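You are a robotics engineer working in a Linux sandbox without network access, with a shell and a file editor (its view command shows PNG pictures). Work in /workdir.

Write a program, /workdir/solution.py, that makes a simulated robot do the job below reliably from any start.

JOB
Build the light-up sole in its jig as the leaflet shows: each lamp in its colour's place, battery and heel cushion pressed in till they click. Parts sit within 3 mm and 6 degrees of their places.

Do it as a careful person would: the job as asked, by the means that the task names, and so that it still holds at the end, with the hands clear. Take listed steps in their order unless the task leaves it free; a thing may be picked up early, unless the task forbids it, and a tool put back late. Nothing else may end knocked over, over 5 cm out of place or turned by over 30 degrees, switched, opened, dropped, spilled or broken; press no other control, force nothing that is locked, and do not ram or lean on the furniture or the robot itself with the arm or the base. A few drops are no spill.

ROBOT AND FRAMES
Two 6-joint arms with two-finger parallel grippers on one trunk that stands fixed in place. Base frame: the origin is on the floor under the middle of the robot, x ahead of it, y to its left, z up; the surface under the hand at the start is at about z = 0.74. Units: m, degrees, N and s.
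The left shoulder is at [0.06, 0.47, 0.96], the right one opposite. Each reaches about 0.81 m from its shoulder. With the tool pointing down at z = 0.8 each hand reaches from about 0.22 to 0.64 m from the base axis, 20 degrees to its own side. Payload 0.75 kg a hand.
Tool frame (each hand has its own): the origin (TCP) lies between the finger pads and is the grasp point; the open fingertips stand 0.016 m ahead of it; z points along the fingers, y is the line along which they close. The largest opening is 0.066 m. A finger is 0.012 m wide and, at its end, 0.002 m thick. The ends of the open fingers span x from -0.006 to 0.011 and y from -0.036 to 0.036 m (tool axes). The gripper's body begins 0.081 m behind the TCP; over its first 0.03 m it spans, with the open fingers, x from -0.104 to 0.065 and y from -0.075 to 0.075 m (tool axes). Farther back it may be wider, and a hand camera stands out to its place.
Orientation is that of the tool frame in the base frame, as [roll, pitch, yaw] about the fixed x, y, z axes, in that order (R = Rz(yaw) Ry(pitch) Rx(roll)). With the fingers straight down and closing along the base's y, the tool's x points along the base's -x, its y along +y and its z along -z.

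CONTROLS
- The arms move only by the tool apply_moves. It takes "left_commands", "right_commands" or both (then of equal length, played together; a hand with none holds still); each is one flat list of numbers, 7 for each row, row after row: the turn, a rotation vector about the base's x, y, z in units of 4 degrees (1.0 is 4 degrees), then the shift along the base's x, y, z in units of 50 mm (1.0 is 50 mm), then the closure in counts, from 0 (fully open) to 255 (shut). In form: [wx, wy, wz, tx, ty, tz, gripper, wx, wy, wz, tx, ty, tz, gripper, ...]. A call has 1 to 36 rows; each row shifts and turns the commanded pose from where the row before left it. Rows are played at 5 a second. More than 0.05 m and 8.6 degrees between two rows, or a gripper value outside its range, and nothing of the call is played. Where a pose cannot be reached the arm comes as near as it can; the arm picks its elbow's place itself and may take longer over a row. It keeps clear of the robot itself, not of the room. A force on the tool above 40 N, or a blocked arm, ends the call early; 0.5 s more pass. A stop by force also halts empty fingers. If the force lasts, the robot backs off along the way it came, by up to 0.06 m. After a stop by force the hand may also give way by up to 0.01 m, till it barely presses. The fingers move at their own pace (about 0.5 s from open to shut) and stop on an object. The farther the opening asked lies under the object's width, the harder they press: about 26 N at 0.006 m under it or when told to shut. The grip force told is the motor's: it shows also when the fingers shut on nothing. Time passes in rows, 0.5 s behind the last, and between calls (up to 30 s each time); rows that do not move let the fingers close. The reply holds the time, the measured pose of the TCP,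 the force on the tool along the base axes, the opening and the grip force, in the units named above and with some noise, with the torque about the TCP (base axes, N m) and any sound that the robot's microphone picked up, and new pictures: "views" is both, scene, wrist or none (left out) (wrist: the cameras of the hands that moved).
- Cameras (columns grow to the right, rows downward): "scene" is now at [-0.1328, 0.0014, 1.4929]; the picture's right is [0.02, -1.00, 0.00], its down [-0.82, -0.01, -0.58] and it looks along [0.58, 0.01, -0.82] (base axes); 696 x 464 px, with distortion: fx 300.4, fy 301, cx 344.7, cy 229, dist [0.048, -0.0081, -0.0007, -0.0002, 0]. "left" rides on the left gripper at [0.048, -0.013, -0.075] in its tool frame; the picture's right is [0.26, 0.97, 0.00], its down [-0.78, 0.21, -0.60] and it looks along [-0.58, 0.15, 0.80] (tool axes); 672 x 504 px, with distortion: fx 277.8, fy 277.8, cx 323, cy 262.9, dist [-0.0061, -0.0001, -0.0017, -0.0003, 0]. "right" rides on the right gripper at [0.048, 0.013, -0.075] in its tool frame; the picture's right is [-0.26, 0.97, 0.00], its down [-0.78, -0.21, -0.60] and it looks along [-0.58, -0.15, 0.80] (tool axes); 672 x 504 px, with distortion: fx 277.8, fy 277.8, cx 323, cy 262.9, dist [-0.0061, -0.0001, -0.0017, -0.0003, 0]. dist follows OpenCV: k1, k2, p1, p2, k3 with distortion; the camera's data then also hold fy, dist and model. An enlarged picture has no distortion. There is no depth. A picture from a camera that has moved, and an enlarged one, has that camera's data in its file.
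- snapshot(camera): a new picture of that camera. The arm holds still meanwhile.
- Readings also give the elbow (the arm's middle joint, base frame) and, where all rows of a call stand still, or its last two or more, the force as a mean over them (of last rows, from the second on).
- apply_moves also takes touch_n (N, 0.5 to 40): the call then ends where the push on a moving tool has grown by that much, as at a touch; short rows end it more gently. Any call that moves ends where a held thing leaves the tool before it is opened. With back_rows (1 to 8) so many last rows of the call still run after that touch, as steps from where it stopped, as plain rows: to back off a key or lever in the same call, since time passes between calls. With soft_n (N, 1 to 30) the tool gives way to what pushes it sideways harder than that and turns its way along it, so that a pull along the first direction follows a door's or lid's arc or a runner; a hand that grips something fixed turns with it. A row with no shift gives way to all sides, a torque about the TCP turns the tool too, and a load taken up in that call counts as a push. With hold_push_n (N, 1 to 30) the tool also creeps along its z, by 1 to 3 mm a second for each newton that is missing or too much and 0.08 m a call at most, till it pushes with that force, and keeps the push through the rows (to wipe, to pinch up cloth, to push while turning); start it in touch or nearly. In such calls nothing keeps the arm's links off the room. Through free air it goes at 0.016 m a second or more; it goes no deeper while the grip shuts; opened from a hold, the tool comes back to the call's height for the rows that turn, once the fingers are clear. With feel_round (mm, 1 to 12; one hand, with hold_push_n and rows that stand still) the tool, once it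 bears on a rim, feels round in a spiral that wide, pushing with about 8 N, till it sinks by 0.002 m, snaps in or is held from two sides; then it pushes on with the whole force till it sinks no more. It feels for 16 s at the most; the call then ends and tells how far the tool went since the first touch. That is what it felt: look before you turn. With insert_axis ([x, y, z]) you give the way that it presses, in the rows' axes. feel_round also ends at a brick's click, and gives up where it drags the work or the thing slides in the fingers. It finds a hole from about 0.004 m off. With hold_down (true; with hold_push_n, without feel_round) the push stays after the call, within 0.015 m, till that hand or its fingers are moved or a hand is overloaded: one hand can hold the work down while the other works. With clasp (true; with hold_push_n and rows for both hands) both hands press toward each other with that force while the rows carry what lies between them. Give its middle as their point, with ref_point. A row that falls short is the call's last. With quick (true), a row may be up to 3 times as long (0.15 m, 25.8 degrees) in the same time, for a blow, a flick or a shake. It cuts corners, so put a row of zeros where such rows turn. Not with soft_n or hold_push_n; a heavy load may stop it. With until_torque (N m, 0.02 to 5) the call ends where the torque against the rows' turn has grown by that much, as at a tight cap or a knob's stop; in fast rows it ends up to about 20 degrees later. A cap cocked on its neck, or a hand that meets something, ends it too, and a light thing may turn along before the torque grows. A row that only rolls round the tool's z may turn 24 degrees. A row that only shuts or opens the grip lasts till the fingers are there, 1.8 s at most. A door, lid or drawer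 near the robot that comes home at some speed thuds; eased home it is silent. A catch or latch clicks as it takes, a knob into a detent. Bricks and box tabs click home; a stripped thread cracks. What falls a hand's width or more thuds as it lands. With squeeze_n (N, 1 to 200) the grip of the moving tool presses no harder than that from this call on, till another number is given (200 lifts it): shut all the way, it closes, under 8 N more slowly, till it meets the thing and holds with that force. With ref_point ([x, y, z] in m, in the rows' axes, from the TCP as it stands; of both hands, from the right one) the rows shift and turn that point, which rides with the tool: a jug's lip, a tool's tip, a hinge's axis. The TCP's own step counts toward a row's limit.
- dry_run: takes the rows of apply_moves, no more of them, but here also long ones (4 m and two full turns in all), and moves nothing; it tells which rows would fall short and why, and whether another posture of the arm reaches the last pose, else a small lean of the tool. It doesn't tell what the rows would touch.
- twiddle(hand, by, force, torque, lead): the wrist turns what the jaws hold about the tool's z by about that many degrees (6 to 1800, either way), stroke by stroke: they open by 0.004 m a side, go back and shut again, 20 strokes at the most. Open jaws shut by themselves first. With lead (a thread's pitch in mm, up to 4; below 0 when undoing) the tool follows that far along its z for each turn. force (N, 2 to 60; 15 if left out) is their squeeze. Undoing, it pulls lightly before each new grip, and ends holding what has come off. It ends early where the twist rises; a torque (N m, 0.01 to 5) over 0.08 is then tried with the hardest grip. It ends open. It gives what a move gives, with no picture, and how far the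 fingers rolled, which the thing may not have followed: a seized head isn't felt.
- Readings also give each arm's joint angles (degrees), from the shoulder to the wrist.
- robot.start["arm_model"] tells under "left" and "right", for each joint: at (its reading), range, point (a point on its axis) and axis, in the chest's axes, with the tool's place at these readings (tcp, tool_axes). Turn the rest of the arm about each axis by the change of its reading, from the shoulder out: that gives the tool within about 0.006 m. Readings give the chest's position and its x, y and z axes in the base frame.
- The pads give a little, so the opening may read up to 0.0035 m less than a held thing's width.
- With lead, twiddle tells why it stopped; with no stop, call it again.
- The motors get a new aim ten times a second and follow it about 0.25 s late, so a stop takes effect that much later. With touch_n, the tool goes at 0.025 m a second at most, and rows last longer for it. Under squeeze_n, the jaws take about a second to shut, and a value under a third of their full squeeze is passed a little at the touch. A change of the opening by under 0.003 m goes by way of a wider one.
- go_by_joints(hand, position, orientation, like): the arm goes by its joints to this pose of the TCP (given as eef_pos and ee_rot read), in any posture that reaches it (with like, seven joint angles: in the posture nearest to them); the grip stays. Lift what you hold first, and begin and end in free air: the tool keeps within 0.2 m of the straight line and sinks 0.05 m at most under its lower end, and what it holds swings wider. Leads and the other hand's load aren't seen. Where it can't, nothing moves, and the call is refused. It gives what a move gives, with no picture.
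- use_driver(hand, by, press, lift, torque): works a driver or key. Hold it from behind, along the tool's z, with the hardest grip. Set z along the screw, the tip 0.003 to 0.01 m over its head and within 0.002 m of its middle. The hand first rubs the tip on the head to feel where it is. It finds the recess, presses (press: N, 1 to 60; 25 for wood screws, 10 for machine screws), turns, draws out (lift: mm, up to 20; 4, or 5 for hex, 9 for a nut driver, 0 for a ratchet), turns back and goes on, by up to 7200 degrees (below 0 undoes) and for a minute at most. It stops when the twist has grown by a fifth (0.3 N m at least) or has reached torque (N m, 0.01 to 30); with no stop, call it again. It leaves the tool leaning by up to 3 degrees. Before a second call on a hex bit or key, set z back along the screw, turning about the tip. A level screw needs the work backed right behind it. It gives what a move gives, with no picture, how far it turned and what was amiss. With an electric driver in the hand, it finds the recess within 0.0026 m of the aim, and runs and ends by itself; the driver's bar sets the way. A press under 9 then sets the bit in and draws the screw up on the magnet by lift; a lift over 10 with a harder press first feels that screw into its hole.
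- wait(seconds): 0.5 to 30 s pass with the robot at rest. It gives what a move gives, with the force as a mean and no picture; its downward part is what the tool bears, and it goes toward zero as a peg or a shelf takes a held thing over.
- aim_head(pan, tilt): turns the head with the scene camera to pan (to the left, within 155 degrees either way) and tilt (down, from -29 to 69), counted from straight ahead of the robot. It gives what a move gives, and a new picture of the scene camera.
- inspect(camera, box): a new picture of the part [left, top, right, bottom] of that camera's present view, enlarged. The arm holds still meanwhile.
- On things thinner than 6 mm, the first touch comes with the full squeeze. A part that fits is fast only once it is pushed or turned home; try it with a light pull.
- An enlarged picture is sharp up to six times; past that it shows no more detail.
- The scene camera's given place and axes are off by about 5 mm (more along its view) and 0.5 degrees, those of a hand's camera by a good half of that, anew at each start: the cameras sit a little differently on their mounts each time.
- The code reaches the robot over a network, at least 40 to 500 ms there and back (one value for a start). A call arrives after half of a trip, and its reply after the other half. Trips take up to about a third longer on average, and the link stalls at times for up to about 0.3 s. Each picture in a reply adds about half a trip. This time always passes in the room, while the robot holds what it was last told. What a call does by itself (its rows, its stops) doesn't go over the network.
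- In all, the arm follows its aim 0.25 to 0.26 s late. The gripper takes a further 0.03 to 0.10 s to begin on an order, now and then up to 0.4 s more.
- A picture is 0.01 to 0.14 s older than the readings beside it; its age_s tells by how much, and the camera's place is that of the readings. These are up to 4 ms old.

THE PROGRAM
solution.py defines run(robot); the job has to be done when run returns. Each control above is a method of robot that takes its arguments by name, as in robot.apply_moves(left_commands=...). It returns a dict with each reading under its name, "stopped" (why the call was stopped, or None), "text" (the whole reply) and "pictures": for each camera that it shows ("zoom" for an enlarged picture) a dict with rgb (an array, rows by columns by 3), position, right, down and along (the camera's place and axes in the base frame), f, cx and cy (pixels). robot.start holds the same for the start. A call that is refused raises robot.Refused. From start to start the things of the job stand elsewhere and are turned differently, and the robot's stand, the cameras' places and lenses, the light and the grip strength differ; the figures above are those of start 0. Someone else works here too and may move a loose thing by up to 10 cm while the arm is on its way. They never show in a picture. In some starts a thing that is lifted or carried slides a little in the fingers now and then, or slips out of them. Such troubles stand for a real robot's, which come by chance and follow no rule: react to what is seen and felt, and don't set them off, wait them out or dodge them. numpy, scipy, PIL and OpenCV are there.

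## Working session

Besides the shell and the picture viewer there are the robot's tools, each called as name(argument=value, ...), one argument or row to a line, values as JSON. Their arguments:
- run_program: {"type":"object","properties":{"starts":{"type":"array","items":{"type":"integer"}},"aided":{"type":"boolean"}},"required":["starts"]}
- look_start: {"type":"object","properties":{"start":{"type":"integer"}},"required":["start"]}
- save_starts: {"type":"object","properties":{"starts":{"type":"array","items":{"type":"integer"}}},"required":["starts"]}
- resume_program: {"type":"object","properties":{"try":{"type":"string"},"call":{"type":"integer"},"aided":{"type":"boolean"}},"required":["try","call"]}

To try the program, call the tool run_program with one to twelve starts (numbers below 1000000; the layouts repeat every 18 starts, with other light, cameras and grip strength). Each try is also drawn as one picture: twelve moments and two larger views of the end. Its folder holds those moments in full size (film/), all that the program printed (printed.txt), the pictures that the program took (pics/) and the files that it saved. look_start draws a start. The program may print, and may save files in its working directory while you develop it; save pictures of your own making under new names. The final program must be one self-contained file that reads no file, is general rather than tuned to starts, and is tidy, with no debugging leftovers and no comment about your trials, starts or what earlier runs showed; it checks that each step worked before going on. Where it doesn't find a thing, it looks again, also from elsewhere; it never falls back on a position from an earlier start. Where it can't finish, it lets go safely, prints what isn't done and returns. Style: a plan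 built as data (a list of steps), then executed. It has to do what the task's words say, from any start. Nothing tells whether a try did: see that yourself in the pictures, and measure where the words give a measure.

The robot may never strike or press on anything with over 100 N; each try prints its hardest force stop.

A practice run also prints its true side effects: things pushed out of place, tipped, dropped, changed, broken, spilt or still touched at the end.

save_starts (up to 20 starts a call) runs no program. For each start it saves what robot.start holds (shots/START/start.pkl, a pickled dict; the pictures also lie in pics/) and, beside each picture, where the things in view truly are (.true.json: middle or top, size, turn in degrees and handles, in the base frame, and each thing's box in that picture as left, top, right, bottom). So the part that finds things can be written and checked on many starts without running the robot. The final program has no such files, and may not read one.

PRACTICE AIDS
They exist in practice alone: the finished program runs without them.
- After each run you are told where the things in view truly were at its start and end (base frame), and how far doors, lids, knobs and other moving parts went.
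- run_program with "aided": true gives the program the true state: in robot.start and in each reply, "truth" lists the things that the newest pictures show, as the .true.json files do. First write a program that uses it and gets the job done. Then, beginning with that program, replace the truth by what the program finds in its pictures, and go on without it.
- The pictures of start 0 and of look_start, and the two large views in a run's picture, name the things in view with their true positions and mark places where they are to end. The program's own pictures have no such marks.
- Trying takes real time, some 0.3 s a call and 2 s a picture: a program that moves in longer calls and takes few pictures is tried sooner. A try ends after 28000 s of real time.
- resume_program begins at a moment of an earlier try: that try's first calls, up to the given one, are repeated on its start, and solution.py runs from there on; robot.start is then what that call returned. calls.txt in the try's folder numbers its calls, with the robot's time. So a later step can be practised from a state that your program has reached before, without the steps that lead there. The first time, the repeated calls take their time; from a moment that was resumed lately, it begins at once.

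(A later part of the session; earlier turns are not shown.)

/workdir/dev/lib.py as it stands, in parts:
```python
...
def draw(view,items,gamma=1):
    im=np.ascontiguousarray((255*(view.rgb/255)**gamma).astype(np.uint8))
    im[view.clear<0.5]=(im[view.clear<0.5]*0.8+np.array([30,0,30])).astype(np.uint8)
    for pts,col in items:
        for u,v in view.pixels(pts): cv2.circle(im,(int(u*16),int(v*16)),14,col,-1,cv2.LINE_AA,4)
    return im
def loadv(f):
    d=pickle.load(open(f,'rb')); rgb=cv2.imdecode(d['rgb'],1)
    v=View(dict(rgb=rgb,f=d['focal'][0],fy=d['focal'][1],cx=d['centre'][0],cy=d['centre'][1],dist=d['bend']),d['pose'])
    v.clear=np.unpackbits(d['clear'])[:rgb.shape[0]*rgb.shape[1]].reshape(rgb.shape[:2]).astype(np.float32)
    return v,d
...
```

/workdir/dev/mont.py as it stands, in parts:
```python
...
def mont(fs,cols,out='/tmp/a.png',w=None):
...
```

```bash
cd /workdir; cat src/60_planner.py src/70_job.py; cat dev/hook.py dev/lib.py dev/x7.py dev/build.py
```

```text
# ------------------------------------------------------------------------------- choosing the grasp

TILTS = (0, 10, 18, 25, 32, 38, 43)
HOVER = 48.0  # how far above its grasp the hand looks at a part

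Grasp = namedtuple('Grasp', 'arm hold width')  # hold: the tool's pose in the part's axes
Stance = namedtuple('Stance', 'cost pose joints')  # pose: the part's
Carry = namedtuple('Carry', 'cost grasp start end')


def hold_of(kind, along, heading, tilt):
    """The tool's pose on a part, with the lowest corner of the fingers near the part's middle line."""
    anchor = TIP - (0.8 * TIP_HALF * min(tilt / 20, 1), 0, 0)
    hold = tool_pointing(heading, tilt) @ shift(*-anchor)
    lowest = put(hold, TIP - (TIP_HALF, 0, 0))[2]
    return shift(along, 0, kind.height - kind.depth - lowest) @ hold


def grasps_of(kind, arms):
    return [(((tilt - 25) / 22) ** 2 + abs(along) / 60 + (width > 52),
             Grasp(arm, hold_of(kind, along, heading, tilt), width))
            for arm in arms for along, heading, width in kind.grips for tilt in TILTS]


def wide_opening(width):
    return min(width + 13, FULL_OPENING)


def stances(grasp, poses, terrain, opening):
    """Those poses of a part at which this grasp is within reach and clear of other things, best first."""
    points, found = gripper_points(opening), []
    for pose in poses:
        tool = pose @ grasp.hold
        joints = grasp.arm.solve(tool)
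        if joints is None or grasp.arm.solve(shift(z=HOVER) @ tool) is None:
            continue
        placed = put(tool, points)
        if terrain.clearance(placed) < 0.5:
            continue
        strain = np.array([(joints[1] - 62) / 6, (abs(joints[3]) - 60) / 50, (30 - joints[4]) / 15,
                           (abs(joints[5]) - 158) / 12])
        crowding = np.clip(1 - terrain.clearance(placed, 'roomy') / 4, 0, 2)
        found.append(Stance((np.maximum(strain, 0) ** 2).sum() + crowding, pose, joints))
    return sorted(found, key=lambda stance: stance.cost)


def cheapest_carry(cost, grasp, starts, ends):
    carries = [Carry(cost + start.cost + end.cost + abs(start.joints[5] - end.joints[5]) / 250,
                     grasp, start.pose, end.pose) for start in starts for end in ends]
    return min(carries, key=lambda carry: carry.cost, default=None)


def set_depth(step):
    """How far the jaws can take a part into its opening before they would land on the rim."""
    if step.kind is MIDSOLE:
        return step.rim - step.seat[2]
    return min(step.rim - step.seat[2], step.kind.height - step.kind.depth - 1)


def plan_carry(bench, arms, step, part):
    """How to take a part to its seat, or else to a free spot from which a hand can do so.

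    Returns the carry, and whether it ends at the seat; the carry is None if no hand can take the part.
    """
    kind, terrain = part.kind, bench.terrain(without=part)
    seats = kind.alike(bench.sole @ shift(*step.seat[:2], step.rim - set_depth(step)))
    if kind is BATTERY:
        seats = seats[:1]
    options = [(cost, grasp, stances(grasp, kind.alike(part.pose), terrain, wide_opening(grasp.width)),
                stances(grasp, seats, terrain, grasp.width + 5)) for cost, grasp in grasps_of(kind, arms)]
    direct = min(filter(None, (cheapest_carry(*option) for option in options)), key=lambda carry: carry.cost, default=None)
    if direct and direct.cost < 6:
        return direct, True
    takers, setters = ([option for arm in arms for option in sorted(
        (option for option in options if option[side] and option[1].arm is arm),
        key=lambda option: option[0] + option[side][0].cost)[:3]] for side in (2, 3))
    best, best_cost = direct, direct.cost - 3 if direct else math.inf
    footprint = at_height(inset(kind.outline, -14), 0)
    footprint = np.vstack([footprint * (scale, scale, 1) for scale in (0.2, 0.5, 0.75, 1)])
    for x, y, yaw in itertools.product(range(300, 481, 45), range(-240, 361, 50),
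                                       range(0, kind.repeat, 30 if kind.repeat == 360 else 45)):
        spot = shift(x, y, TABLE_Z) @ turn('z', yaw)
        ground = put(spot, footprint)
        if terrain.clearance(ground, 'roomy') < 0 or ground[:, 0].min() < 235:
            continue
        poses = kind.alike(spot)[::3 if kind.repeat == ROUND else 1]
        first = [cheapest_carry(cost, grasp, starts, stances(grasp, poses, terrain, wide_opening(grasp.width)))
                 for cost, grasp, starts, _ in takers]
        first = min(filter(None, first), key=lambda carry: carry.cost, default=None)
        if first is None or first.cost >= best_cost:
            continue
        for cost, grasp, _, ends in setters:
            second = cheapest_carry(cost, grasp, stances(grasp, poses, terrain, wide_opening(grasp.width)), ends)
            total = second and first.cost + second.cost + norm(spot[:2, 3] - part.pose[:2, 3]) / 600
            if second and total < best_cost:
                best, best_cost = first, total
    return best, best is direct


def plan_sightings(arm, bench, count=6):
    """Postures from which the hand sees the outsole, chosen to tell the most about the arm's errors."""
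    terrain, points, offers = bench.terrain(), gripper_points(FULL_OPENING), []
    towards = math.degrees(math.atan2(*(bench.sole[:2, 3] - arm.shoulder[:2])[::-1]))
    for heading, tilt in itertools.product((-110, -80, -55, -25, 25, 55, 80, 110), (5, 20, 35, 50, 60)):
        for distance in (190, 230, 280, 340):
            tool = tool_pointing(towards + heading, tilt)
            tool = shift(*bench.sole[:3, 3] - put(tool @ arm.mount, distance * np.array([0, -0.39, 0.92]))) @ tool
            joints, placed = arm.solve(tool), put(tool, points)
            if (joints is not None and joints[4] > 20 and placed[:, 2].min() > 825
                    and all(terrain.clearance(placed + (side, 0, 0), 'roomy') > 35 for side in (-30, 0, 30))):
                slopes = [gap(arm.camera(joints), arm.camera(joints, arm.errors + step)) for step in np.eye(15) / 10]
                offers.append((joints, 10 * np.array(slopes) / np.repeat([0.4, 0.15], 3) * 200 / distance))
                break
    knowledge, chosen = np.diag(1 / ERROR_SPREAD ** 2), []
    while offers and len(chosen) < count:
        gains = [np.linalg.slogdet(knowledge + slopes @ slopes.T)[1] for _, slopes in offers]
        joints, slopes = offers.pop(int(np.argmax(gains)))
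        knowledge = knowledge + slopes @ slopes.T
        chosen.append(joints)
    return sorted(chosen, key=lambda joints: joints[5])


# ----------------------------------------------------------------------------------------- the job

class Job:
    def __init__(self, robot):
        self.link = Link(robot)
        self.arms = [Arm(self.link, side) for side in ('left', 'right')]
        self.bench = None

    def park(self, arm):
        terrain = self.bench.terrain() if self.bench else Terrain([])
        arm.travel(np.array([-25, -30, 120, 0, 85, np.clip(arm.joints[5], -120, 120)]), terrain)
        if not arm.in_step:
            arm.get_in_step()

    def prepare(self):
        for arm in self.arms:
            self.park(arm)
        self.bench = Bench(self.link)
        self.bench.survey()
        for arm in self.arms:
            self.calibrate(arm)
            self.park(arm)

    def calibrate(self, arm):
        sole = self.bench.sole
        for joints in plan_sightings(arm, self.bench):
            arm.travel(joints, self.bench.terrain())
            doubt = 60 if len(arm.sightings) < 2 else 30
            view = arm.look(put(sole, at_height(inset(OUTSOLE, -0.6 * doubt), 0)))
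            guess = match_sole(view, sole, np.array([doubt, doubt]), range(-9, 10, 3), (0.88, 0.94, 1, 1.06, 1.12))
            fit = fit_sole(view, guess, PLAN, (15, 15, 15, 6, 6, 6), 7)
            fit = fit_sole(view, fit.pose, PLAN, (15, 15, 15, 6, 6, 6), 2)
            if fit.share > 0.7 and fit.count > 300:
                arm.sightings.append((arm.joints, sole @ inv(fit.pose) @ view.pose))
                misfit = arm.calibrate()
            note('sighting', arm.side, arm.joints, fit.share, fit.count, gap(sole, fit.pose))
        if len(arm.sightings) < 4:
            raise Setback(f'the {arm.side} hand does not see the outsole well enough')
        note('calibrated', arm.errors, np.abs(misfit * np.repeat([0.4, 0.15], 3)).max(axis=0))

    def measure_loose(self, arm, kind, pose):
        """The pose of a part on the table, from the hand's camera."""
        room = kind.radius + 28
        view = arm.look(put(pose, at_height(circle(2 * room, 8), 8)))
        if kind is not MIDSOLE:
            chart = Chart(pose[:2, 3] - room - 15, pose[:2, 3] + room + 15, TABLE_Z + 8, step=0.5)
            near = [part.pose for _, part in find_parts(view, chart, self.bench.jig[:2], [self.bench.outsole])
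                    if part.kind is kind]
            if not near:
                raise Setback(f'the {kind.name} is no longer where it was')
            found = min(near, key=lambda other: norm(other[:2, 3] - pose[:2, 3]))
            twist = 0 if kind.repeat == ROUND else wrap(yaw_of(found) - yaw_of(pose), kind.repeat)
            pose = shift(*found[:3, 3]) @ turn('z', yaw_of(pose) + twist)
        fit = fit_part(view, kind, pose, (8, 8, 1, 0.3, 0.3, 8), 6 if kind is MIDSOLE else 3)
        note('loose', kind.name, fit.share, fit.count, gap(pose, fit.pose))
        if fit.share < 0.45:
            raise Setback(f'the {kind.name} does not look as it should')
        return level(fit.pose, TABLE_Z)

    def pick(self, part, carry):
        """Takes a part off the table. Returns its pose in the tool's axes."""
        kind, (arm, hold, width) = part.kind, carry.grasp
        arm.closure = 255 * (1 - wide_opening(width) / FULL_OPENING)
        arm.travel(arm.must_solve(shift(z=HOVER) @ carry.start @ hold), self.bench.terrain(without=part))
        pose = self.measure_loose(arm, kind, carry.start)
        descent, play = Descent(arm, inv(hold), pose), (wide_opening(width) - width) / 2
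        for _ in range(5):
            descent.rise(kind.depth + 9)
            if not any(norm(descent.sink(kind.depth + over)[:2]) < play / 3 for over in (5, 4, 3.5, 3)):
                continue
            for height in (3, 1, 0, -0.5, -1):
                miss = descent.sink(height)
                if miss[2] < 0.9:
                    break
            if -1.6 < miss[2] < 0.9 and norm(miss[:2]) < 2.2:
                break
        else:
            raise Setback(f'the fingers do not get round the {kind.name}')
        arm.set_jaws(0)
        note('grip', kind.name, width, arm.opening, arm.reading('grasp_force'))
        if abs(arm.opening - width + 1) > 4:
            raise Setback(f'the jaws missed the {kind.name}')
        held = inv(arm.tool()) @ pose
        held[1, 3] = inv(hold)[1, 3]
        view = arm.look(put(pose, at_height(circle(2 * kind.radius + 50, 8), 8)))
        fit = fit_part(view, kind, arm.tool() @ held, (2, 2, 0.2, 0.2, 0.2, 3), 2.5)
        note('held', fit.share, fit.count, gap(arm.tool() @ held, fit.pose))
        held = inv(arm.tool()) @ fit.pose
        arm.glide(shift(z=CARRY_Z - TABLE_Z + 2) @ arm.tool())
        return held

    def lay_down(self, grasp, kind, held, pose):
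        arm = grasp.arm
        descent = Descent(arm, held, pose)
        descent.rise(12)
        descent.sink(4)
        descent.bear([(0, 0, z) for z in (2, 0, -1, -1)], (0, 0, 0.5, 1.5))
        arm.set_jaws(wide_opening(grasp.width))
        arm.glide(shift(z=HOVER) @ arm.tool())

    def sight(self, arm, step, held):
        """Measures the held part and, in the same picture, what it is to go into.

        Returns the part's pose in the tool's axes, and the pose of its seat.
        """
        bench, kind = self.bench, step.kind
        seat = bench.seat(step)
        view = arm.look(put(seat, at_height(circle(max(130, 2.4 * kind.radius), 8), 8)))
        _keep(view, 'hover', held=held, tool=arm.tool(), kind=kind.name, sole=bench.sole, done=len(bench.done))
        fit = fit_part(view, kind, arm.tool() @ held, (2, 2, 0.2, 0.5, 0.5, 3), 2)
        note('inhand', fit.share, fit.count, gap(arm.tool() @ held, fit.pose))
        held = inv(arm.tool()) @ fit.pose
        view.hide([put(fit.pose, kind.corners)])
        if step.base:
            base = next(other for other in PLAN if other.kind is step.base)
            fit = fit_part(view, base.kind, bench.seat(base), (3, 3, 0.7, 0.3, 0.3, 2), 2.5)
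            sole = fit.pose @ inv(shift(*base.seat))
        else:
            view.hide(bench.built())
            fit = fit_sole(view, bench.sole, PLAN[len(bench.done):], (3, 3, 1.5, 0.5, 0.5, 2), 3)
            sole = fit.pose
        note('base', fit.share, fit.count, gap(seat, bench.seat(step, sole)))
        return held, sole

    def set_in(self, step, carry, held):
        """Finds the opening with the held part, and lets go of it there."""
        arm, kind = carry.grasp.arm, step.kind
        mouth = inv(self.bench.sole) @ carry.end @ shift(z=set_depth(step))
        clear = put(inv(held), TIP - (TIP_HALF, 0, 0))[2]
        depth = step.rim - step.seat[2] if kind is MIDSOLE else min(step.rim - step.seat[2], clear)
        aside = shift(x={MIDSOLE: -75, CUSHION: -42}.get(kind, 0))
        for _ in range(3):
            arm.glide(shift(z=11) @ aside @ self.bench.sole @ mouth @ inv(held))
            held, sole = self.sight(arm, step, held)
            descent = Descent(arm, held, sole @ mouth)
            if aside[0, 3]:
                descent.rise(10)
            for height in (6, 4, 3, 2.5):
                descent.sink(height)
            miss = descent.bear([(0, 0, z) for z in (1.5, 0.5, -0.5, -1, -1, -1)], (0, 0, 0, 0.5, 1, 1.5))
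            for radius in (0.8, 1, 1.2, 1.5, 1.8, 2.2):
                if miss[2] < 1 - depth:
                    break
                descent.trim[[0, 1, 5]] -= 0.5 * miss[[0, 1, 5]]
                miss = descent.bear(list(at_height(circle(2 * radius, 6), -1)) + [(0, 0, -1)], 1.5)
            note('SET', kind.name, depth, miss)
            if miss[2] < 1 - depth:
                break
        arm.set_jaws(carry.grasp.width + 5)
        arm.glide(shift(z=30) @ arm.tool())
        return sole @ mouth @ shift(z=step.seat[2] - step.rim)

    def press(self, step, grasp, seat):
        arm = grasp.arm
        arm.set_jaws(0)
        descent = Descent(arm, inv(shift(z=step.kind.depth) @ grasp.hold), seat)
        descent.rise(14)
        for height in (9, 7):
            descent.sink(height)
        descent.bear([(0, 0, z) for z in (5, 3, 1, 0)], 0)
        for push in (3, 6, 10, 14, 18, 22, 26):
            descent.bear([(0, 0, 0)] * 2, (push - 2, push))
            text = self.link.readings['text']
            if 'click' in text:
                note('CLICK', push, [k for k in self.link.readings], text[-300:])
                break
        descent.rise(30)

    def do(self, step):
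        bench = self.bench
        bench.survey()
        plans = [(plan_carry(bench, self.arms, step, part), part) for part in bench.loose if part.kind is step.kind]
        plans = [(carry.cost + 5 * (not final), carry, final, part) for (carry, final), part in plans if carry]
        if not plans:
            raise Setback(f'no {step.kind.name} is within reach')
        _, carry, final, part = min(plans, key=lambda plan: plan[0])
        arm, hold, width = carry.grasp
        note('PLAN', step.kind.name, arm.side, final, carry.cost, width, 'tilt', 180 - lean_of(hold), arm.solve(carry.start @ hold), arm.solve(carry.end @ hold))
        try:
            held = self.pick(part, carry)
            arm.travel(arm.must_solve(shift(z=CARRY_Z + 1 - carry.end[2, 3]) @ carry.end @ hold),
                       bench.terrain(without=part), put(held, step.kind.corners))
            if not final:
                self.lay_down(carry.grasp, step.kind, held, carry.end)
                return False
            seat = self.set_in(step, carry, held)
            if step.base:
                self.press(step, carry.grasp, seat)
            _keep(arm.look(put(seat, at_height(circle(max(130, 2.4 * step.kind.radius), 8), 8))), 'after', seat=seat, kind=step.kind.name, done=len(bench.done))
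            bench.done.append(step)
            return True
        finally:
            arm.glide(shift(z=max(0, 810 - arm.tool()[2, 3])) @ arm.tool())
            self.park(arm)
            _keep(bench.look(put(bench.sole, block((-125, 125), (-60, 60), [0]))), 'check', sole=bench.sole, done=len(bench.done))
import pickle as _pickle, time as _time, traceback as _tb
np.set_printoptions(precision=2, suppress=True, linewidth=220)
_LOG = []
_STATE = {'calls': 0}
def note(*a):
    print(f"[{_STATE['calls']}]", *[round(float(x), 2) if isinstance(x, (float, np.floating)) else x for x in a], flush=True)
class _Rec:
    def __init__(s, robot): s.r = robot; s.start = robot.start; s.Refused = robot.Refused
    def __getattr__(s, name):
        def f(**k):
            r = getattr(s.r, name)(**k); _STATE['calls'] += 1
            _LOG.append((_STATE['calls'], name, k, {a: b for a, b in r.items() if a != 'pictures'}))
            if r.get('stopped') or 'out of reach' in r['text']: note('STOP', r.get('stopped'), [l for l in r['text'].split('\n') if 'reach' in l])
            return r
        return f
_VIEWS = []
_old_view = View.__init__
def _keep(view, tag, **extra):
    _pickle.dump(dict(rgb=cv2.imencode('.png', view.rgb.astype(np.uint8))[1], clear=np.packbits(view.clear > 0.5), pose=view.pose, focal=view.focal, centre=view.centre, bend=view.bend, **extra),
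                 open(f"v{_STATE['calls']:04d}_{tag}.pkl", 'wb'))
_old_look = Arm.look
def _look(self, *a, **k):
    v = _old_look(self, *a, **k); _keep(v, self.side, tool=self.tool(), joints=self.joints, opening=self.opening); return v
Arm.look = _look
_old_blook = Bench.look
def _blook(self, *a, **k):
    v = _old_blook(self, *a, **k); _keep(v, 'scene'); return v
Bench.look = _blook
def _finish():
    _pickle.dump(_LOG, open('log.pkl', 'wb'))
import sys; sys.path.insert(0,'/workdir/dev')
import build, pickle, json, glob, time
from mont import mont
open('/tmp/sol_lib.py','w').write(build.text())
exec(compile(build.text(),'/tmp/sol_lib.py','exec'))
np.set_printoptions(precision=2,suppress=True,linewidth=200)
def draw(view,items,gamma=1):
    im=np.ascontiguousarray((255*(view.rgb/255)**gamma).astype(np.uint8))
    im[view.clear<0.5]=(im[view.clear<0.5]*0.8+np.array([30,0,30])).astype(np.uint8)
    for pts,col in items:
        for u,v in view.pixels(pts): cv2.circle(im,(int(u*16),int(v*16)),14,col,-1,cv2.LINE_AA,4)
    return im
def loadv(f):
    d=pickle.load(open(f,'rb')); rgb=cv2.imdecode(d['rgb'],1)
    v=View(dict(rgb=rgb,f=d['focal'][0],fy=d['focal'][1],cx=d['centre'][0],cy=d['centre'][1],dist=d['bend']),d['pose'])
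    v.clear=np.unpackbits(d['clear'])[:rgb.shape[0]*rgb.shape[1]].reshape(rgb.shape[:2]).astype(np.float32)
    return v,d
KINDS={s.kind.name:s.kind for s in PLAN}
class FakeLink:
    def __init__(s,start): s.readings=start
def joint_log(run,side,lo=0,hi=9999):
    """(call, aims before each row, measured joints)"""
    L=pickle.load(open(f'/workdir/runs/{run}/log.pkl','rb')); st=pickle.load(open('/workdir/shots/0/start.pkl','rb'))
    arm=Arm(FakeLink(st),side); pose=None; out=[]
    for n,name,k,r in L:
        if 'left_eef_pos' in r: arm.link.readings=r
        if name=='go_by_joints' and k['hand']==side:
            pose=shift(*np.array(k['position'])*1e3); pose[:3,:3]=Rotation.from_euler('xyz',k['orientation'],degrees=True).as_matrix()
        if name=='apply_moves' and side+'_commands' in k and pose is not None:
            aims=[]
            for row in np.reshape(k[side+'_commands'],(-1,7)):
                p=pose[:3,3]+row[3:6]*50; pose=nudge(np.r_[0,0,0,row[:3]*4])@pose; pose[:3,3]=p
                if lo<=n<=hi: aims.append(arm.solve(pose,slack=100))
            if r['stopped']: pose=arm.read_pose()
            if lo<=n<=hi: out.append((n,np.array(aims),arm.joints,r))
    return out
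def run(robot):
    try: _run(_Rec(robot))
    except Exception: _tb.print_exc()
    _finish()
def _run(robot):
    job = Job(robot); job.prepare()
    for step in PLAN:
        for attempt in range(4):
            try:
                if job.do(step): break
            except Setback as e: note('SETBACK', e)
        else: return
"""Concatenate src into solution.py; with arguments, append dev files."""
import sys, glob
def text(extra=()):
    return ''.join(open(f).read() for f in sorted(glob.glob('/workdir/src/*.py')))+''.join('\n\n'+open(f).read() for f in extra)
if __name__=='__main__':
    t=text(sys.argv[1:]); open('/workdir/solution.py','w').write(t); compile(t,'solution.py','exec'); print(t.count('\n'),'lines')
```

```bash
cd /workdir; cat runs/018_start3/printed.txt | cut -c1-200; ls runs/018_start3 | head -80
```

```text
[11] sighting left [  46.31   48.09   54.47  -11.18   60.39 -146.11] 0.98 761 [ 5.06 -5.84 -2.43 -0.32  0.45 -0.03]
[13] sighting left [ 56.73  54.64  49.22 -35.57  67.2  -98.29] 0.99 774 [ 0.69 -1.12  0.16 -0.1  -0.22 -0.32]
[15] sighting left [ 56.44  30.41 100.81 -79.56  29.88 -73.77] 1.0 779 [-0.65  1.79 -0.86  0.12  0.16  0.13]
[18] sighting left [ 18.94  25.65 113.38 100.8   40.3   47.21] 0.99 781 [-0.11  0.17  0.02  0.13 -0.22  0.07]
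[20] sighting left [26.4  54.   50.8  35.56 66.8  97.89] 0.99 704 [ 0.5  -0.36  0.56  0.12  0.08  0.  ]
[22] sighting left [ 32.87  63.91  23.99  17.68  83.47 115.72] 0.96 644 [ 0.29 -0.08  0.38  0.28  0.07 -0.07]
[22] calibrated [ 0.02 -0.13  0.06 -0.62  0.02  0.12 -6.9   5.18 -1.34  1.06  0.65 -1.61  0.05 -0.02 -0.06] [0.47 0.63 0.67 0.24 0.25 0.07]
[26] sighting right [  54.01   48.28   62.    -27.38   42.72 -130.99] 0.99 760 [ 5.23  4.66 10.09  1.01 -1.57  1.52]
[28] sighting right [ 67.32  63.3   37.08 -50.97  72.79 -90.78] 1.0 792 [-2.1  -2.41 -0.67 -0.18  0.2  -0.22]
[30] sighting right [ 65.08  31.44 103.08 -97.81  37.37 -54.2 ] 1.0 786 [ 1.4  -0.58  1.28  0.08 -0.26 -0.08]
[33] sighting right [ 25.7   32.5  101.19  95.48  38.29  56.19] 0.99 768 [ 0.35 -0.03  0.41  0.14  0.05 -0.08]
[35] sighting right [24.51 65.49 31.38 50.18 74.67 93.2 ] 0.99 793 [ 0.22  0.76  0.45  0.18  0.2  -0.02]
[37] sighting right [ 37.78  48.11  62.83  27.69  42.31 130.51] 0.98 642 [-0.31  0.17  0.01 -0.03 -0.01  0.02]
[37] calibrated [ 0.03  0.04  0.21  0.29  1.48  0.97  1.4   5.4   1.09  1.94  1.65  4.9  -0.44  0.2   0.14] [0.43 0.18 0.2  0.1  0.08 0.05]
[40] PLAN flasher module left True 0.76 34 tilt 25.0 [ 38.05  39.56  95.51  35.65  31.92 106.01] [ 29.19  58.58  52.14  26.03  59.06 108.04]
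[42] loose flasher module 1.0 143 [-0.06 -0.06 -0.74  0.04 -0.12 -2.39]
[44]     sink 10.5 [-0.5   0.52 11.73  0.09  0.01 -0.09] [ 0.02  0.27  0.49 -0.24  0.23  0.15]
[45]     sink 3 [-0.57  0.88  2.69  0.18  0.09 -0.12] [-0.03  0.36  0.61 -0.18  0.19 -0.03]
[46]     sink 1 [-0.97  0.84  0.3   0.25  0.17 -0.19] [-0.11  0.38  0.65 -0.2   0.28 -0.11]
[47] grip flasher module 34 33.1 24.8
[48] held 1.0 103 [-0.25 -1.57 -0.29  0.   -0.04 -0.22]
[52] inhand 1.0 107 [-0.06 -0.05 -0.53 -0.18 -0.38  0.06]
[52] base 0.98 232 [ 0.02  0.07 -0.21  0.26 -0.15 -0.04]
[53]     sink 6 [ 0.91  0.33  7.09  0.12 -0.28 -0.08] [-0.03  0.4   0.32 -0.25  0.04 -0.01]
[54]     sink 4 [-0.26 -0.14  4.23  0.23 -0.11 -0.15] [ 0.    0.49  0.22 -0.31  0.25  0.05]
[55]     sink 3 [-0.05 -0.17  3.66  0.23 -0.17 -0.22] [ 0.24  0.47  0.16 -0.32  0.32 -0.07]
[56]     sink 2.5 [ 0.25  0.31  3.48  0.26 -0.15 -0.1 ] [ 0.19  0.44  0.12 -0.36  0.44 -0.05]
[57]     bear 1.5 [ 0.21  0.91 -4.93  0.41 -0.07  0.02] [-3.6  1.5  4.3] 
[57] SET flasher module 5.18 [ 0.21  0.91 -4.93  0.41 -0.07  0.02]
[65] PLAN stiffener left True 1.48 15 tilt 38.0 [ 11.78  35.61 111.5   27.38  65.68  23.32] [ 30.81  63.62  47.04  40.74  54.93 101.42]
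[67] loose stiffener 1.0 167 [-0.5  -0.05 -1.24 -0.04  0.01  0.66]
[69]     sink 13 [ 1.66 -0.09 14.64  0.06 -0.63 -0.09] [ 0.01  0.03  0.45 -0.16 -0.17  0.07]
[70]     sink 3 [ 0.52  0.52  3.61 -0.01 -0.35  0.09] [ 0.05  0.17  0.55 -0.07 -0.1  -0.07]
[71]     sink 1 [-0.64  0.6   0.35 -0.2  -0.12 -0.15] [-0.27  0.41  0.59 -0.02 -0.06 -0.46]
[72] grip stiffener 15 13.8 25.1
[73] held 0.77 81 [ 0.36  0.55 -0.21  0.03 -0.03 -0.27]
[77] inhand 0.75 72 [ 0.22  0.12 -0.04  0.08  0.18 -0.28]
[77] base 1.0 217 [ 0.32  0.39 -0.26 -0.06 -0.22 -0.21]
[78]     sink 6 [ 2.14  1.41  6.07  0.02 -0.42 -0.24] [-0.26  0.63  0.09 -0.11  0.12 -0.45]
[79]     sink 4 [ 0.78  0.33  4.86  0.01 -0.36 -0.31] [-0.25  0.68 -0.16 -0.15  0.43 -0.43]
[80]     sink 3 [-0.04  0.84  1.12  0.21 -0.32  0.02] [-0.22  0.68  0.25 -0.22  0.07 -0.42]
[81]     sink 2.5 [-0.58  0.84  0.37  0.26 -0.25  0.03] [-0.21  0.69  0.36 -0.23  0.02 -0.41]
[82]     bear 1.5 [-0.82  0.94 -4.26  0.38 -0.55  0.  ] [-14.7   9.3   6.7] 
[83]     bear 1.5 [-1.01  0.74 -4.84  0.53 -0.25 -0.2 ] [-12.6   8.8   6.9] 
[84]     bear 1.5 [-0.74  0.4  -4.88  0.53 -0.03 -0.21] [0.9 0.9 5.7] 
[85]     bear 1.5 [-0.27  0.25 -4.89  0.59 -0.02  0.32] [-7.1  5.1  7. ] 
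[86]     bear 1.5 [-0.27  0.23 -4.75  0.78  0.    0.11] [-8.2  5.   5.6] 
[87]     bear 1.5 [-0.07 -0.   -4.84  0.49 -0.03  0.1 ] [-3.6  3.7  7.6] 
[88]     bear 1.5 [-0.02 -0.06 -4.87  0.48 -0.07  0.15] [11.1 -4.   6.9] 
[88] SET stiffener 5.98 [-0.02 -0.06 -4.87  0.48 -0.07  0.15]
[90] inhand 0.67 72 [-0.22 -0.21 -0.07  0.15  0.23  0.26]
[90] base 1.0 231 [-0.5   0.37  0.02 -0.08 -0.2   0.21]
[91]     sink 6 [-0.11  1.6   2.49  0.37 -0.23 -0.33] [-0.06  0.7   0.51 -0.27 -0.07 -0.45]
[92]     sink 4 [-0.05  1.37  1.84  0.32 -0.25 -0.2 ] [-0.16  0.71  0.42 -0.24  0.02 -0.5 ]
[93]     sink 3 [-0.19  1.18  1.59  0.34 -0.28 -0.19] [-0.19  0.71  0.37 -0.28  0.11 -0.57]
[94]     sink 2.5 [-0.3  -0.33  1.97  0.07 -0.2   0.04] [-0.17  0.72  0.37  0.05  0.01 -0.59]
[95]     bear 1.5 [-0.14  0.77 -3.39  0.35 -0.28  0.29] [ 8.2 -4.3  3.8] 
[96]     bear 1.5 [-0.31  0.83 -4.    0.6  -0.45 -0.1 ] [-9.9  5.5  3.7] 
[97]     bear 1.5 [-0.56  0.55 -4.66  0.64 -0.44 -0.14] [ 7.  -3.3  3.1] 
[98]     bear 1.5 [-0.55  0.6  -4.98  0.58 -0.41 -0.15] [-0.4  0.3  5.5] 
[99]     bear 1.5 [-0.39  0.44 -4.98  0.62 -0.19  0.3 ] [-8.1  5.7  4.2] 
[100]     bear 1.5 [-0.33  0.3  -5.16  0.62 -0.04  0.31] [-11.5   6.9   4.7] 
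[100] SET stiffener 5.98 [-0.33  0.3  -5.16  0.62 -0.04  0.31]
[108] PLAN forefoot pad left False 0.1 30 tilt 25.0 [ 41.38  47.6   78.28 -25.88  64.65 -59.01] [ 53.53  60.23  52.28 -13.93  88.16 -33.45]
[111] loose forefoot pad 1.0 135 [ 0.13 -0.   -0.73 -0.   -0.   -0.24]
[113]     sink 13 [-1.16  0.83 13.54 -0.1   0.35  0.12] [-0.18  0.3   0.57  0.36  0.18 -0.26]
[114]     sink 3 [-0.42  0.54  2.81 -0.03  0.27 -0.2 ] [-0.15  0.3   0.75  0.17 -0.05 -0.3 ]
[115]     sink 1 [-0.69  0.6   0.46  0.01  0.31 -0.21] [-0.13  0.27  0.92  0.11 -0.16 -0.33]
[116] grip forefoot pad 30 28.9 24.9
[117] held 1.0 94 [ 0.16 -0.63 -0.09  0.    0.02  0.75]
[121]     sink 4 [ 1.86 -1.86  5.52 -0.66 -0.25 -0.02] [-0.18  0.28  0.31  0.14 -0.35 -0.09]
[122]     bear 1.5 [ 0.7  -0.28 -0.71 -0.47 -0.23 -0.08] [ 5.  -5.1  6.1] 
[129] PLAN forefoot pad right True 1.41 30 tilt 38.0 [ 54.44  57.98  62.36  36.51  28.96 122.15] [ 32.37  64.88  44.44  39.19  53.56 102.39]
[131] loose forefoot pad 1.0 161 [-0.17  0.19 -0.6   0.08  0.03 -0.46]
[133]     sink 13 [ 1.33  1.26 14.8   0.19 -0.21 -0.03] [-0.07  0.54  0.   -0.13  0.09  0.11]
[134]     sink 3 [ 0.44 -0.37  2.91 -0.04 -0.2  -0.02] [-0.05  0.5   0.28 -0.28  0.01  0.15]
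[135]     sink 1 [ 0.26  0.14  1.78  0.06 -0.25 -0.04] [-0.07  0.41  0.33 -0.22 -0.07  0.12]
[136]     sink 0 [-0.52 -0.63 -1.66 -0.1  -0.15  0.1 ] [ 0.04  0.57  0.42 -0.13 -0.04 -0.07]
[138]     sink 13 [ 0.85 -0.17 12.25 -0.07 -0.33 -0.03] [-0.08  0.63  0.2  -0.34 -0.09  0.08]
[139]     sink 3 [ 0.23  0.6   5.33  0.27 -0.47  0.05] [-0.08  0.28  0.47  0.05 -0.25 -0.33]
[140]     sink 1 [-0.57 -0.49  0.79  0.01 -0.31  0.11] [-0.01  0.36  0.59 -0.02 -0.13 -0.32]
[141] grip forefoot pad 30 29.2 25.6
[142] held 1.0 120 [-0.04  0.19 -0.49 -0.02  0.04  0.26]
[146] inhand 1.0 119 [-0.01  0.04 -0.15 -0.05 -0.1   0.22]
[146] base 0.99 172 [-0.85  0.47 -0.43 -0.04  0.07  0.21]
[147]     sink 6 [ 1.67 -1.04  7.37 -0.05 -0.46  0.  ] [-0.16  0.26  0.57 -0.17 -0.18 -0.23]
[148]     sink 4 [ 0.73 -0.31  5.02 -0.01 -0.59  0.05] [-0.13  0.12  0.89 -0.07 -0.41 -0.47]
[149]     sink 3 [ 0.27  0.41  3.9   0.03 -0.63  0.04] [-0.09  0.09  0.92 -0.04 -0.47 -0.5 ]
[150]     sink 2.5 [-0.56  0.14  2.56 -0.01 -0.53  0.19] [-0.    0.12  0.98  0.02 -0.35 -0.64]
[151]     bear 1.5 [-0.12 -0.59 -4.37 -0.21 -0.37 -0.14] [2.7 1.1 4. ] 
[152]     bear 1.5 [-0.37 -0.98 -6.25 -0.4  -0.41  0.01] [-16.6 -10.6   4.5] 
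[152] SET forefoot pad 6 [-0.37 -0.98 -6.25 -0.4  -0.41  0.01]
[160] PLAN battery left True 0.94 16 tilt 25.0 [  7.76  24.05 129.25  55.42  29.11  60.44] [ 29.19  58.19  52.13  25.93  59.43 108.25]
[162] loose battery 1.0 75 [ 0.06 -0.2   1.15 -0.01  0.01  2.07]
[164]     sink 11 [ 1.86  1.13 12.78  0.04 -0.45 -0.23] [-0.3   0.24  0.29 -0.16  0.12 -0.33]
[165]     sink 10 [ 2.09  0.08 11.83 -0.   -0.55 -0.21] [-0.3   0.21  0.19 -0.21  0.19 -0.35]
[166]     sink 3 [ 1.74 -0.94  3.99  0.04 -0.6  -0.26] [-0.15  0.3   0.14 -0.15  0.11 -0.44]
[167]     sink 1 [ 3.88 -0.99  2.93 -0.08 -0.99  0.3 ] [-0.12  0.21 -0.01  0.44 -0.1  -0.62]
[168]     sink 0 [ 2.35 -1.03  1.55 -0.11 -1.05  0.04] [-0.01  0.18  0.03  0.6  -0.09 -0.86]
[169]     sink -0.5 [ 1.86  0.17  0.37 -0.12 -1.08 -0.07] [-0.07  0.26  0.01  0.64 -0.   -1.17]
[170] grip battery 16 14.9 24.6
[171] held 1.0 34 [-0.59  0.54  0.06  0.   -0.    1.19]
[175] inhand 0.97 33 [-0.06 -0.09 -0.01 -0.    0.   -0.27]
[175] base 1.0 76 [-0.72  0.2  -1.34  0.05 -0.04 -0.34]
[176]     sink 6 [ 1.15  1.82  6.8   0.12 -0.41 -0.06] [-0.19  0.18  0.82 -0.2  -0.29 -0.28]
[177]     sink 4 [ 0.74  0.98  4.25  0.1  -0.4  -0.03] [-0.21  0.21  0.84 -0.16 -0.32 -0.33]
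[178]     sink 3 [ 0.9   0.6   3.24  0.02 -0.49 -0.07] [-0.26  0.23  0.81 -0.09 -0.37 -0.49]
[179]     sink 2.5 [-0.14  0.78  1.7   0.09 -0.35 -0.04] [-0.27  0.25  0.95 -0.08 -0.36 -0.52]
[180]     bear 1.5 [-0.87  0.02 -2.91  0.12 -0.28  0.1 ] [-3.2  2.3  6.2] 
[181]     bear 1.5 [-0.78 -0.13 -3.3   0.13 -0.23  0.02] [-7.3  3.2  7.8] 
[182]     bear 1.5 [-0.81 -0.12 -3.31  0.13 -0.26 -0.07] [ 4.6 -3.4  5.2] 
[183]     bear 1.5 [-0.6  -0.38 -3.43 -0.03 -0.21  0.16] [ 1.4 -1.7  7.3] 
[184]     bear 1.5 [-0.6  -0.21 -3.19  0.13 -0.3  -0.28] [ 2.1 -0.9  7.2] 
[185]     bear 1.5 [-0.3  -0.27 -3.29  0.14 -0.18 -0.08] [-7.3  3.1  6.5] 
[186]     bear 1.5 [ 0.71 -0.51 -3.42  0.13 -0.29  0.01] [ 9.  -5.4  7.1] 
[186] SET battery 5.11 [ 0.71 -0.51 -3.42  0.13 -0.29  0.01]
[188] inhand 1.0 35 [ 0.03 -0.03 -0.04 -0.03 -0.01  0.06]
[188] base 1.0 79 [-0.43  0.79 -1.21  0.04 -0.02  0.02]
[189]     sink 6 [-0.82  2.85  4.44  0.16 -0.14 -0.19] [-0.22  0.11  1.43  0.01 -0.45 -0.62]
[190]     sink 4 [-1.49  2.4   1.63  0.29 -0.01 -0.17] [-0.24  0.09  1.67 -0.03 -0.47 -0.71]
[191]     sink 3 [-0.83  1.61  1.85  0.24 -0.1  -0.13] [-0.27 -0.02  1.79  0.02 -0.53 -0.84]
[192]     sink 2.5 [-0.26  0.43  0.64  0.26 -0.14 -0.16] [-0.24  0.21  1.53 -0.01 -0.51 -0.89]
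[193]     bear 1.5 [ 0.03 -0.26 -3.42  0.31 -0.27 -0.08] [-4.2  2.3  4.8] 
[194]     bear 1.5 [-0.12 -0.23 -3.55  0.42 -0.23 -0.03] [-15.9   9.5   6. ] 
[195]     bear 1.5 [ 0.54 -0.46 -3.69  0.34 -0.17  0.31] [-2.4  2.3  6.6] 
[196]     bear 1.5 [ 0.51 -0.32 -3.77  0.35 -0.21  0.24] [-9.4  6.5  6.4] 
[197]     bear 1.5 [ 0.44 -0.37 -3.75  0.29 -0.23  0.22] [-7.5  4.1  5.3] 
[198]     bear 1.5 [-0.03  0.03 -3.68  0.23 -0.26  0.1 ] [0.1 0.7 5.1] 
[199]     bear 1.5 [-0.22  0.25 -3.61  0.47 -0.24 -0.09] [ 5.6 -2.5  5.3] 
[199] SET battery 5.11 [-0.22  0.25 -3.61  0.47 -0.24 -0.09]
[201] inhand 1.0 34 [ 0.02 -0.   -0.02 -0.02 -0.01  0.15]
[201] base 0.97 77 [-1.06  0.69 -1.38  0.04 -0.01 -0.24]
[202]     sink 6 [ 0.06  0.74  5.44  0.05 -0.24 -0.06] [ 0.08  0.32  0.84 -0.05 -0.34 -0.25]
[203]     sink 4 [-0.28  0.48  4.47  0.01 -0.12 -0.02] [-0.11  0.25  0.81  0.02 -0.16 -0.21]
[204]     sink 3 [-0.44  0.78  2.18  0.05 -0.02 -0.02] [-0.15  0.3   0.93  0.06 -0.19 -0.3 ]
[205]     sink 2.5 [-0.    0.53  2.07 -0.03 -0.12  0.06] [-0.18  0.22  1.08  0.12 -0.38 -0.36]
[206]     bear 1.5 [-0.19  0.73 -3.04  0.24 -0.33 -0.31] [ 2.4 -1.3  5.5] 
[207]     bear 1.5 [-0.27  0.7  -3.18  0.23 -0.29 -0.39] [-4.2  3.6  7.7] 
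[208]     bear 1.5 [ 0.3   0.39 -3.59  0.16 -0.26  0.3 ] [10.5 -5.2  7.6] 
[209]     bear 1.5 [ 0.42  0.18 -3.53  0.15 -0.29  0.4 ] [-6.3  3.7  6.4] 
[210]     bear 1.5 [ 0.02  0.04 -3.28  0.28 -0.18 -0.21] [-8.3  5.3  6.6] 
[211]     bear 1.5 [ 0.33 -0.16 -3.4   0.25 -0.22  0.06] [-7.2  4.7  7.3] 
[212]     bear 1.5 [ 0.46 -0.32 -3.3   0.39 -0.29  0.06] [-6.4  3.5  6.6] 
[212] SET battery 5.11 [ 0.46 -0.32 -3.3   0.39 -0.29  0.06]
[217]     sink 9 [-1.24  1.05  7.2   0.13 -0.   -0.17] [-0.02  0.35  1.01 -0.   -0.25 -0.33]
[218]     sink 7 [-1.74  1.49  4.65  0.24  0.19 -0.15] [-0.05  0.36  1.16 -0.   -0.16 -0.4 ]
[219]     bear 0 [-0.77  0.5   2.72  0.12  0.11 -0.1 ] [-17.1  10.7   7.3] 
[220]     bear 3 [ 0.99 -0.    2.31  0.08 -0.32 -0.1 ] [-15.4   7.   11.3] 
[221]     bear 6 [ 1.28  0.06  1.79  0.22 -0.56 -0.27] [ 0.1 -1.3 17.5] 
[222]     bear 10 [ 1.7   0.38  1.53  0.5  -0.78 -0.33] [-6.7  1.5 26. ] 
[223]     bear 14 [ 1.7   0.64  1.4   0.81 -1.01 -0.59] [ 4.  -4.8 31.3] 
[224] STOP stopped in row 2 (left hand): the force on the tool passed its limit at 45 N (the readings are from after the stop); the commanded pose is now the measured one []
[228] SETBACK the left arm was stopped: stopped in row 2 (left hand): the force on the tool passed its limit at 45 N (the readings are from after the stop); the commanded pose is now the measured one
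[230] SETBACK no battery is within reach
[232] SETBACK no battery is within reach
[234] SETBACK no battery is within reach
calls.txt
film
film.png
log.pkl
pics
printed.txt
solution.py
v0006_scene.pkl
v0007_scene.pkl
v0008_scene.pkl
v0011_left.pkl
v0013_left.pkl
v0015_left.pkl
v0018_left.pkl
v0020_left.pkl
v0022_left.pkl
v0026_right.pkl
v0028_right.pkl
v0030_right.pkl
v0033_right.pkl
v0035_right.pkl
v0037_right.pkl
v0039_scene.pkl
v0040_scene.pkl
v0042_left.pkl
v0048_left.pkl
v0052_hover.pkl
v0052_left.pkl
v0060_after.pkl
v0060_left.pkl
v0063_check.pkl
v0063_scene.pkl
v0064_scene.pkl
v0065_scene.pkl
v0067_left.pkl
v0073_left.pkl
v0077_hover.pkl
v0077_left.pkl
v0090_hover.pkl
v0090_left.pkl
v0103_after.pkl
v0103_left.pkl
v0106_check.pkl
v0106_scene.pkl
v0107_scene.pkl
v0108_scene.pkl
v0111_left.pkl
v0117_left.pkl
v0127_check.pkl
v0127_scene.pkl
v0128_scene.pkl
v0129_scene.pkl
v0131_right.pkl
v0142_right.pkl
v0146_hover.pkl
v0146_right.pkl
v0155_after.pkl
v0155_right.pkl
v0158_check.pkl
v0158_scene.pkl
v0159_scene.pkl
v0160_scene.pkl
v0162_left.pkl
v0171_left.pkl
v0175_hover.pkl
v0175_left.pkl
v0188_hover.pkl
v0188_left.pkl
v0201_hover.pkl
v0201_left.pkl
v0228_check.pkl
v0228_scene.pkl
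v0229_scene.pkl
v0230_scene.pkl
v0231_scene.pkl
v0232_scene.pkl
v0233_scene.pkl
v0234_scene.pkl
```

```bash
cd /workdir; python3 -c "
import pickle
L=pickle.load(open('runs/018_start3/log.pkl','rb'))
keys=set()
for n,name,k,r in L:
    keys|=set(r)
print(keys)
for n,name,k,r in L:
    for l in r['text'].split('\n'):
        if any(w in l.lower() for w in ('sound','click','hear','micro','thud')): print(n,name,l)
print(L[222][3]['text']); print(L[223][3]['text'])
"; tail -22 runs/018_start3/calls.txt | cut -c1-150
```

```text
{'2.14 times; it has an f, cx and cy of its own', '3.37 times; it has an f, cx and cy of its own', 'right_opening', '1.45 times; it has an f, cx and cy of its own', 'chest position', '1.52 times; it has an f, cx and cy of its own', '2.77 times; it has an f, cx and cy of its own', 't', 'right_grasp_force', 'right_force', '2.62 times; it has an f, cx and cy of its own', 'right_mean force', "left joints allow a turn about the tool's z of", '2.44 times; it has an f, cx and cy of its own', '1.82 times; it has an f, cx and cy of its own', '1.79 times; it has an f, cx and cy of its own', 'left_opening', 'head pan, tilt', 'left_grasp_force', '1.72 times; it has an f, cx and cy of its own', 'right_eef_pos', 'stops so far', '1.47 times; it has an f, cx and cy of its own', 'right_ee_rot', '1.06 times; it has an f, cx and cy of its own', '1.68 times; it has an f, cx and cy of its own', 'text', '2.57 times; it has an f, cx and cy of its own', 'stopped', '1.20 times; it has an f, cx and cy of its own', 'right_torque', 'right_joint angles', '1.26 times; it has an f, cx and cy of its own', 'left_torque', '1.93 times; it has an f, cx and cy of its own', 'heard', '1.63 times; it has an f, cx and cy of its own', '2.82 times; it has an f, cx and cy of its own', '1.76 times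; it has an f, cx and cy of its own', '1.65 times; it has an f, cx and cy of its own', 'left_force', "right joints allow a turn about the tool's z of", 'left_ee_rot', '1.58 times; it has an f, cx and cy of its own', 'stopped in row 2 (left hand)', 'left_eef_pos', '2.51 times; it has an f, cx and cy of its own', 'right_elbow', 'left_joint angles', '1.87 times; it has an f, cx and cy of its own', 'left_mean force', '2.64 times; it has an f, cx and cy of its own', 'chest axes', '2.81 times; it has an f, cx and cy of its own', 'left_elbow', '1.83 times; it has an f, cx and cy of its own', '1.67 times; it has an f, cx and cy of its own', '2.46 times; it has an f, cx and cy of its own', '1.55 times; it has an f, cx and cy of its own', '1.74 times; it has an f, cx and cy of its own', '5.99 times; it has an f, cx and cy of its own'}
219 apply_moves heard: snap
t: 388.8
left_eef_pos: [0.5555, 0.1082, 0.7862]
left_ee_rot: [-179.2, -24.6, -90.8]
left_force: [4.0, -4.8, 31.3]
left_torque: [-0.21, 0.32, 0.0]
left_opening: 0.0002
left_grasp_force: 20.0
left_joint angles: [29.5, 57.6, 0.0, 52.5, 24.7, 59.3, 108.0]
left_elbow: [0.3084, 0.332, 1.074]
right_eef_pos: [0.2575, -0.5615, 1.057]
right_ee_rot: [173.7, -1.7, 51.0]
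right_force: [-0.5, 0.4, -0.5]
right_torque: [-0.01, 0.03, -0.01]
right_opening: 0.0349
right_grasp_force: 0.1
right_joint angles: [-24.9, -31.3, 0.0, 119.7, 0.1, 85.0, 104.1]
right_elbow: [-0.0361, -0.4255, 1.245]
left joints allow a turn about the tool's z of: [280.0, -60.0]
chest position: [-0.0006, -0.0, 0.96]
chest axes: [[1.0, 0.0, 0.0007], [0.0, 1.0, 0.0001], [-0.0007, -0.0001, 1.0]]
head pan, tilt: [-0.1, 45.0]
t: 389.9
left_eef_pos: [0.5568, 0.108, 0.788]
left_ee_rot: [-178.6, -24.4, -91.2]
left_force: [5.7, -2.9, -0.4]
left_torque: [0.02, 0.02, 0.03]
left_opening: 0.0003
left_grasp_force: 0.2
left_joint angles: [29.5, 57.4, 0.0, 52.4, 24.2, 59.1, 108.0]
left_elbow: [0.3086, 0.3269, 1.0712]
right_eef_pos: [0.2576, -0.5614, 1.057]
right_ee_rot: [173.7, -1.7, 51.0]
right_force: [-0.6, 0.1, 0.4]
right_torque: [0.02, 0.02, -0.02]
right_opening: 0.0349
right_grasp_force: 0.1
right_joint angles: [-24.9, -31.3, 0.0, 119.7, 0.1, 85.0, 104.1]
right_elbow: [-0.0361, -0.4255, 1.245]
left joints allow a turn about the tool's z of: [280.0, -60.0]
chest position: [-0.0001, 0.0, 0.96]
chest axes: [[1.0, 0.0, 0.0], [0.0, 1.0, 0.0], [0.0, 0.0, 1.0]]
head pan, tilt: [-0.1, 45.0]
stops so far: 1, the hardest at 45 N
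stopped in row 2 (left hand): the force on the tool passed its limit at 45 N (the readings are from after the stop); the commanded pose is now the measured one
213 377.5 s apply_moves
214 379.1 s apply_moves
215 380.4 s apply_moves
216 381.9 s apply_moves
217 382.8 s apply_moves
218 383.6 s apply_moves
219 384.9 s apply_moves
220 385.9 s apply_moves
221 386.9 s apply_moves
222 387.8 s apply_moves
223 388.8 s apply_moves
224 389.9 s apply_moves
225 391.5 s apply_moves
226 397.9 s apply_moves
227 398.6 s go_by_joints
228 398.7 s inspect
229 398.8 s inspect
230 399.1 s inspect
231 399.3 s inspect
232 399.5 s inspect
233 399.8 s inspect
234 400.0 s inspect
```

```bash
cd /workdir/dev; cat mont.py; python3 -c "
from lib import *
ims=[]
for f in ('v0158_check','v0228_check','v0175_hover','v0155_after'):
    v,d=loadv('../runs/018_start3/'+f+'.pkl'); ims.append(draw(v,[]))
mont(ims,2)
"
```

```text
import sys
from PIL import Image, ImageDraw
def mont(fs,cols,out='/tmp/a.png',w=None):
    ims=[Image.open(f).convert('RGB') if isinstance(f,str) else Image.fromarray(f) for f in fs]
    if w: ims=[i.resize((w,int(i.height*w/i.width)),Image.LANCZOS) for i in ims]
    cw=max(i.width for i in ims); ch=max(i.height for i in ims)
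    W=Image.new('RGB',(cw*cols,ch*((len(ims)+cols-1)//cols)))
    for k,i in enumerate(ims):
        W.paste(i,((k%cols)*cw,(k//cols)*ch))
        if isinstance(fs[k],str): ImageDraw.Draw(W).text(((k%cols)*cw+2,(k//cols)*ch+2),fs[k].split('/')[-1],fill=(255,255,0))
    W.save(out)
if __name__=='__main__': mont(sys.argv[3:],int(sys.argv[1]),w=int(sys.argv[2]) or None)
```

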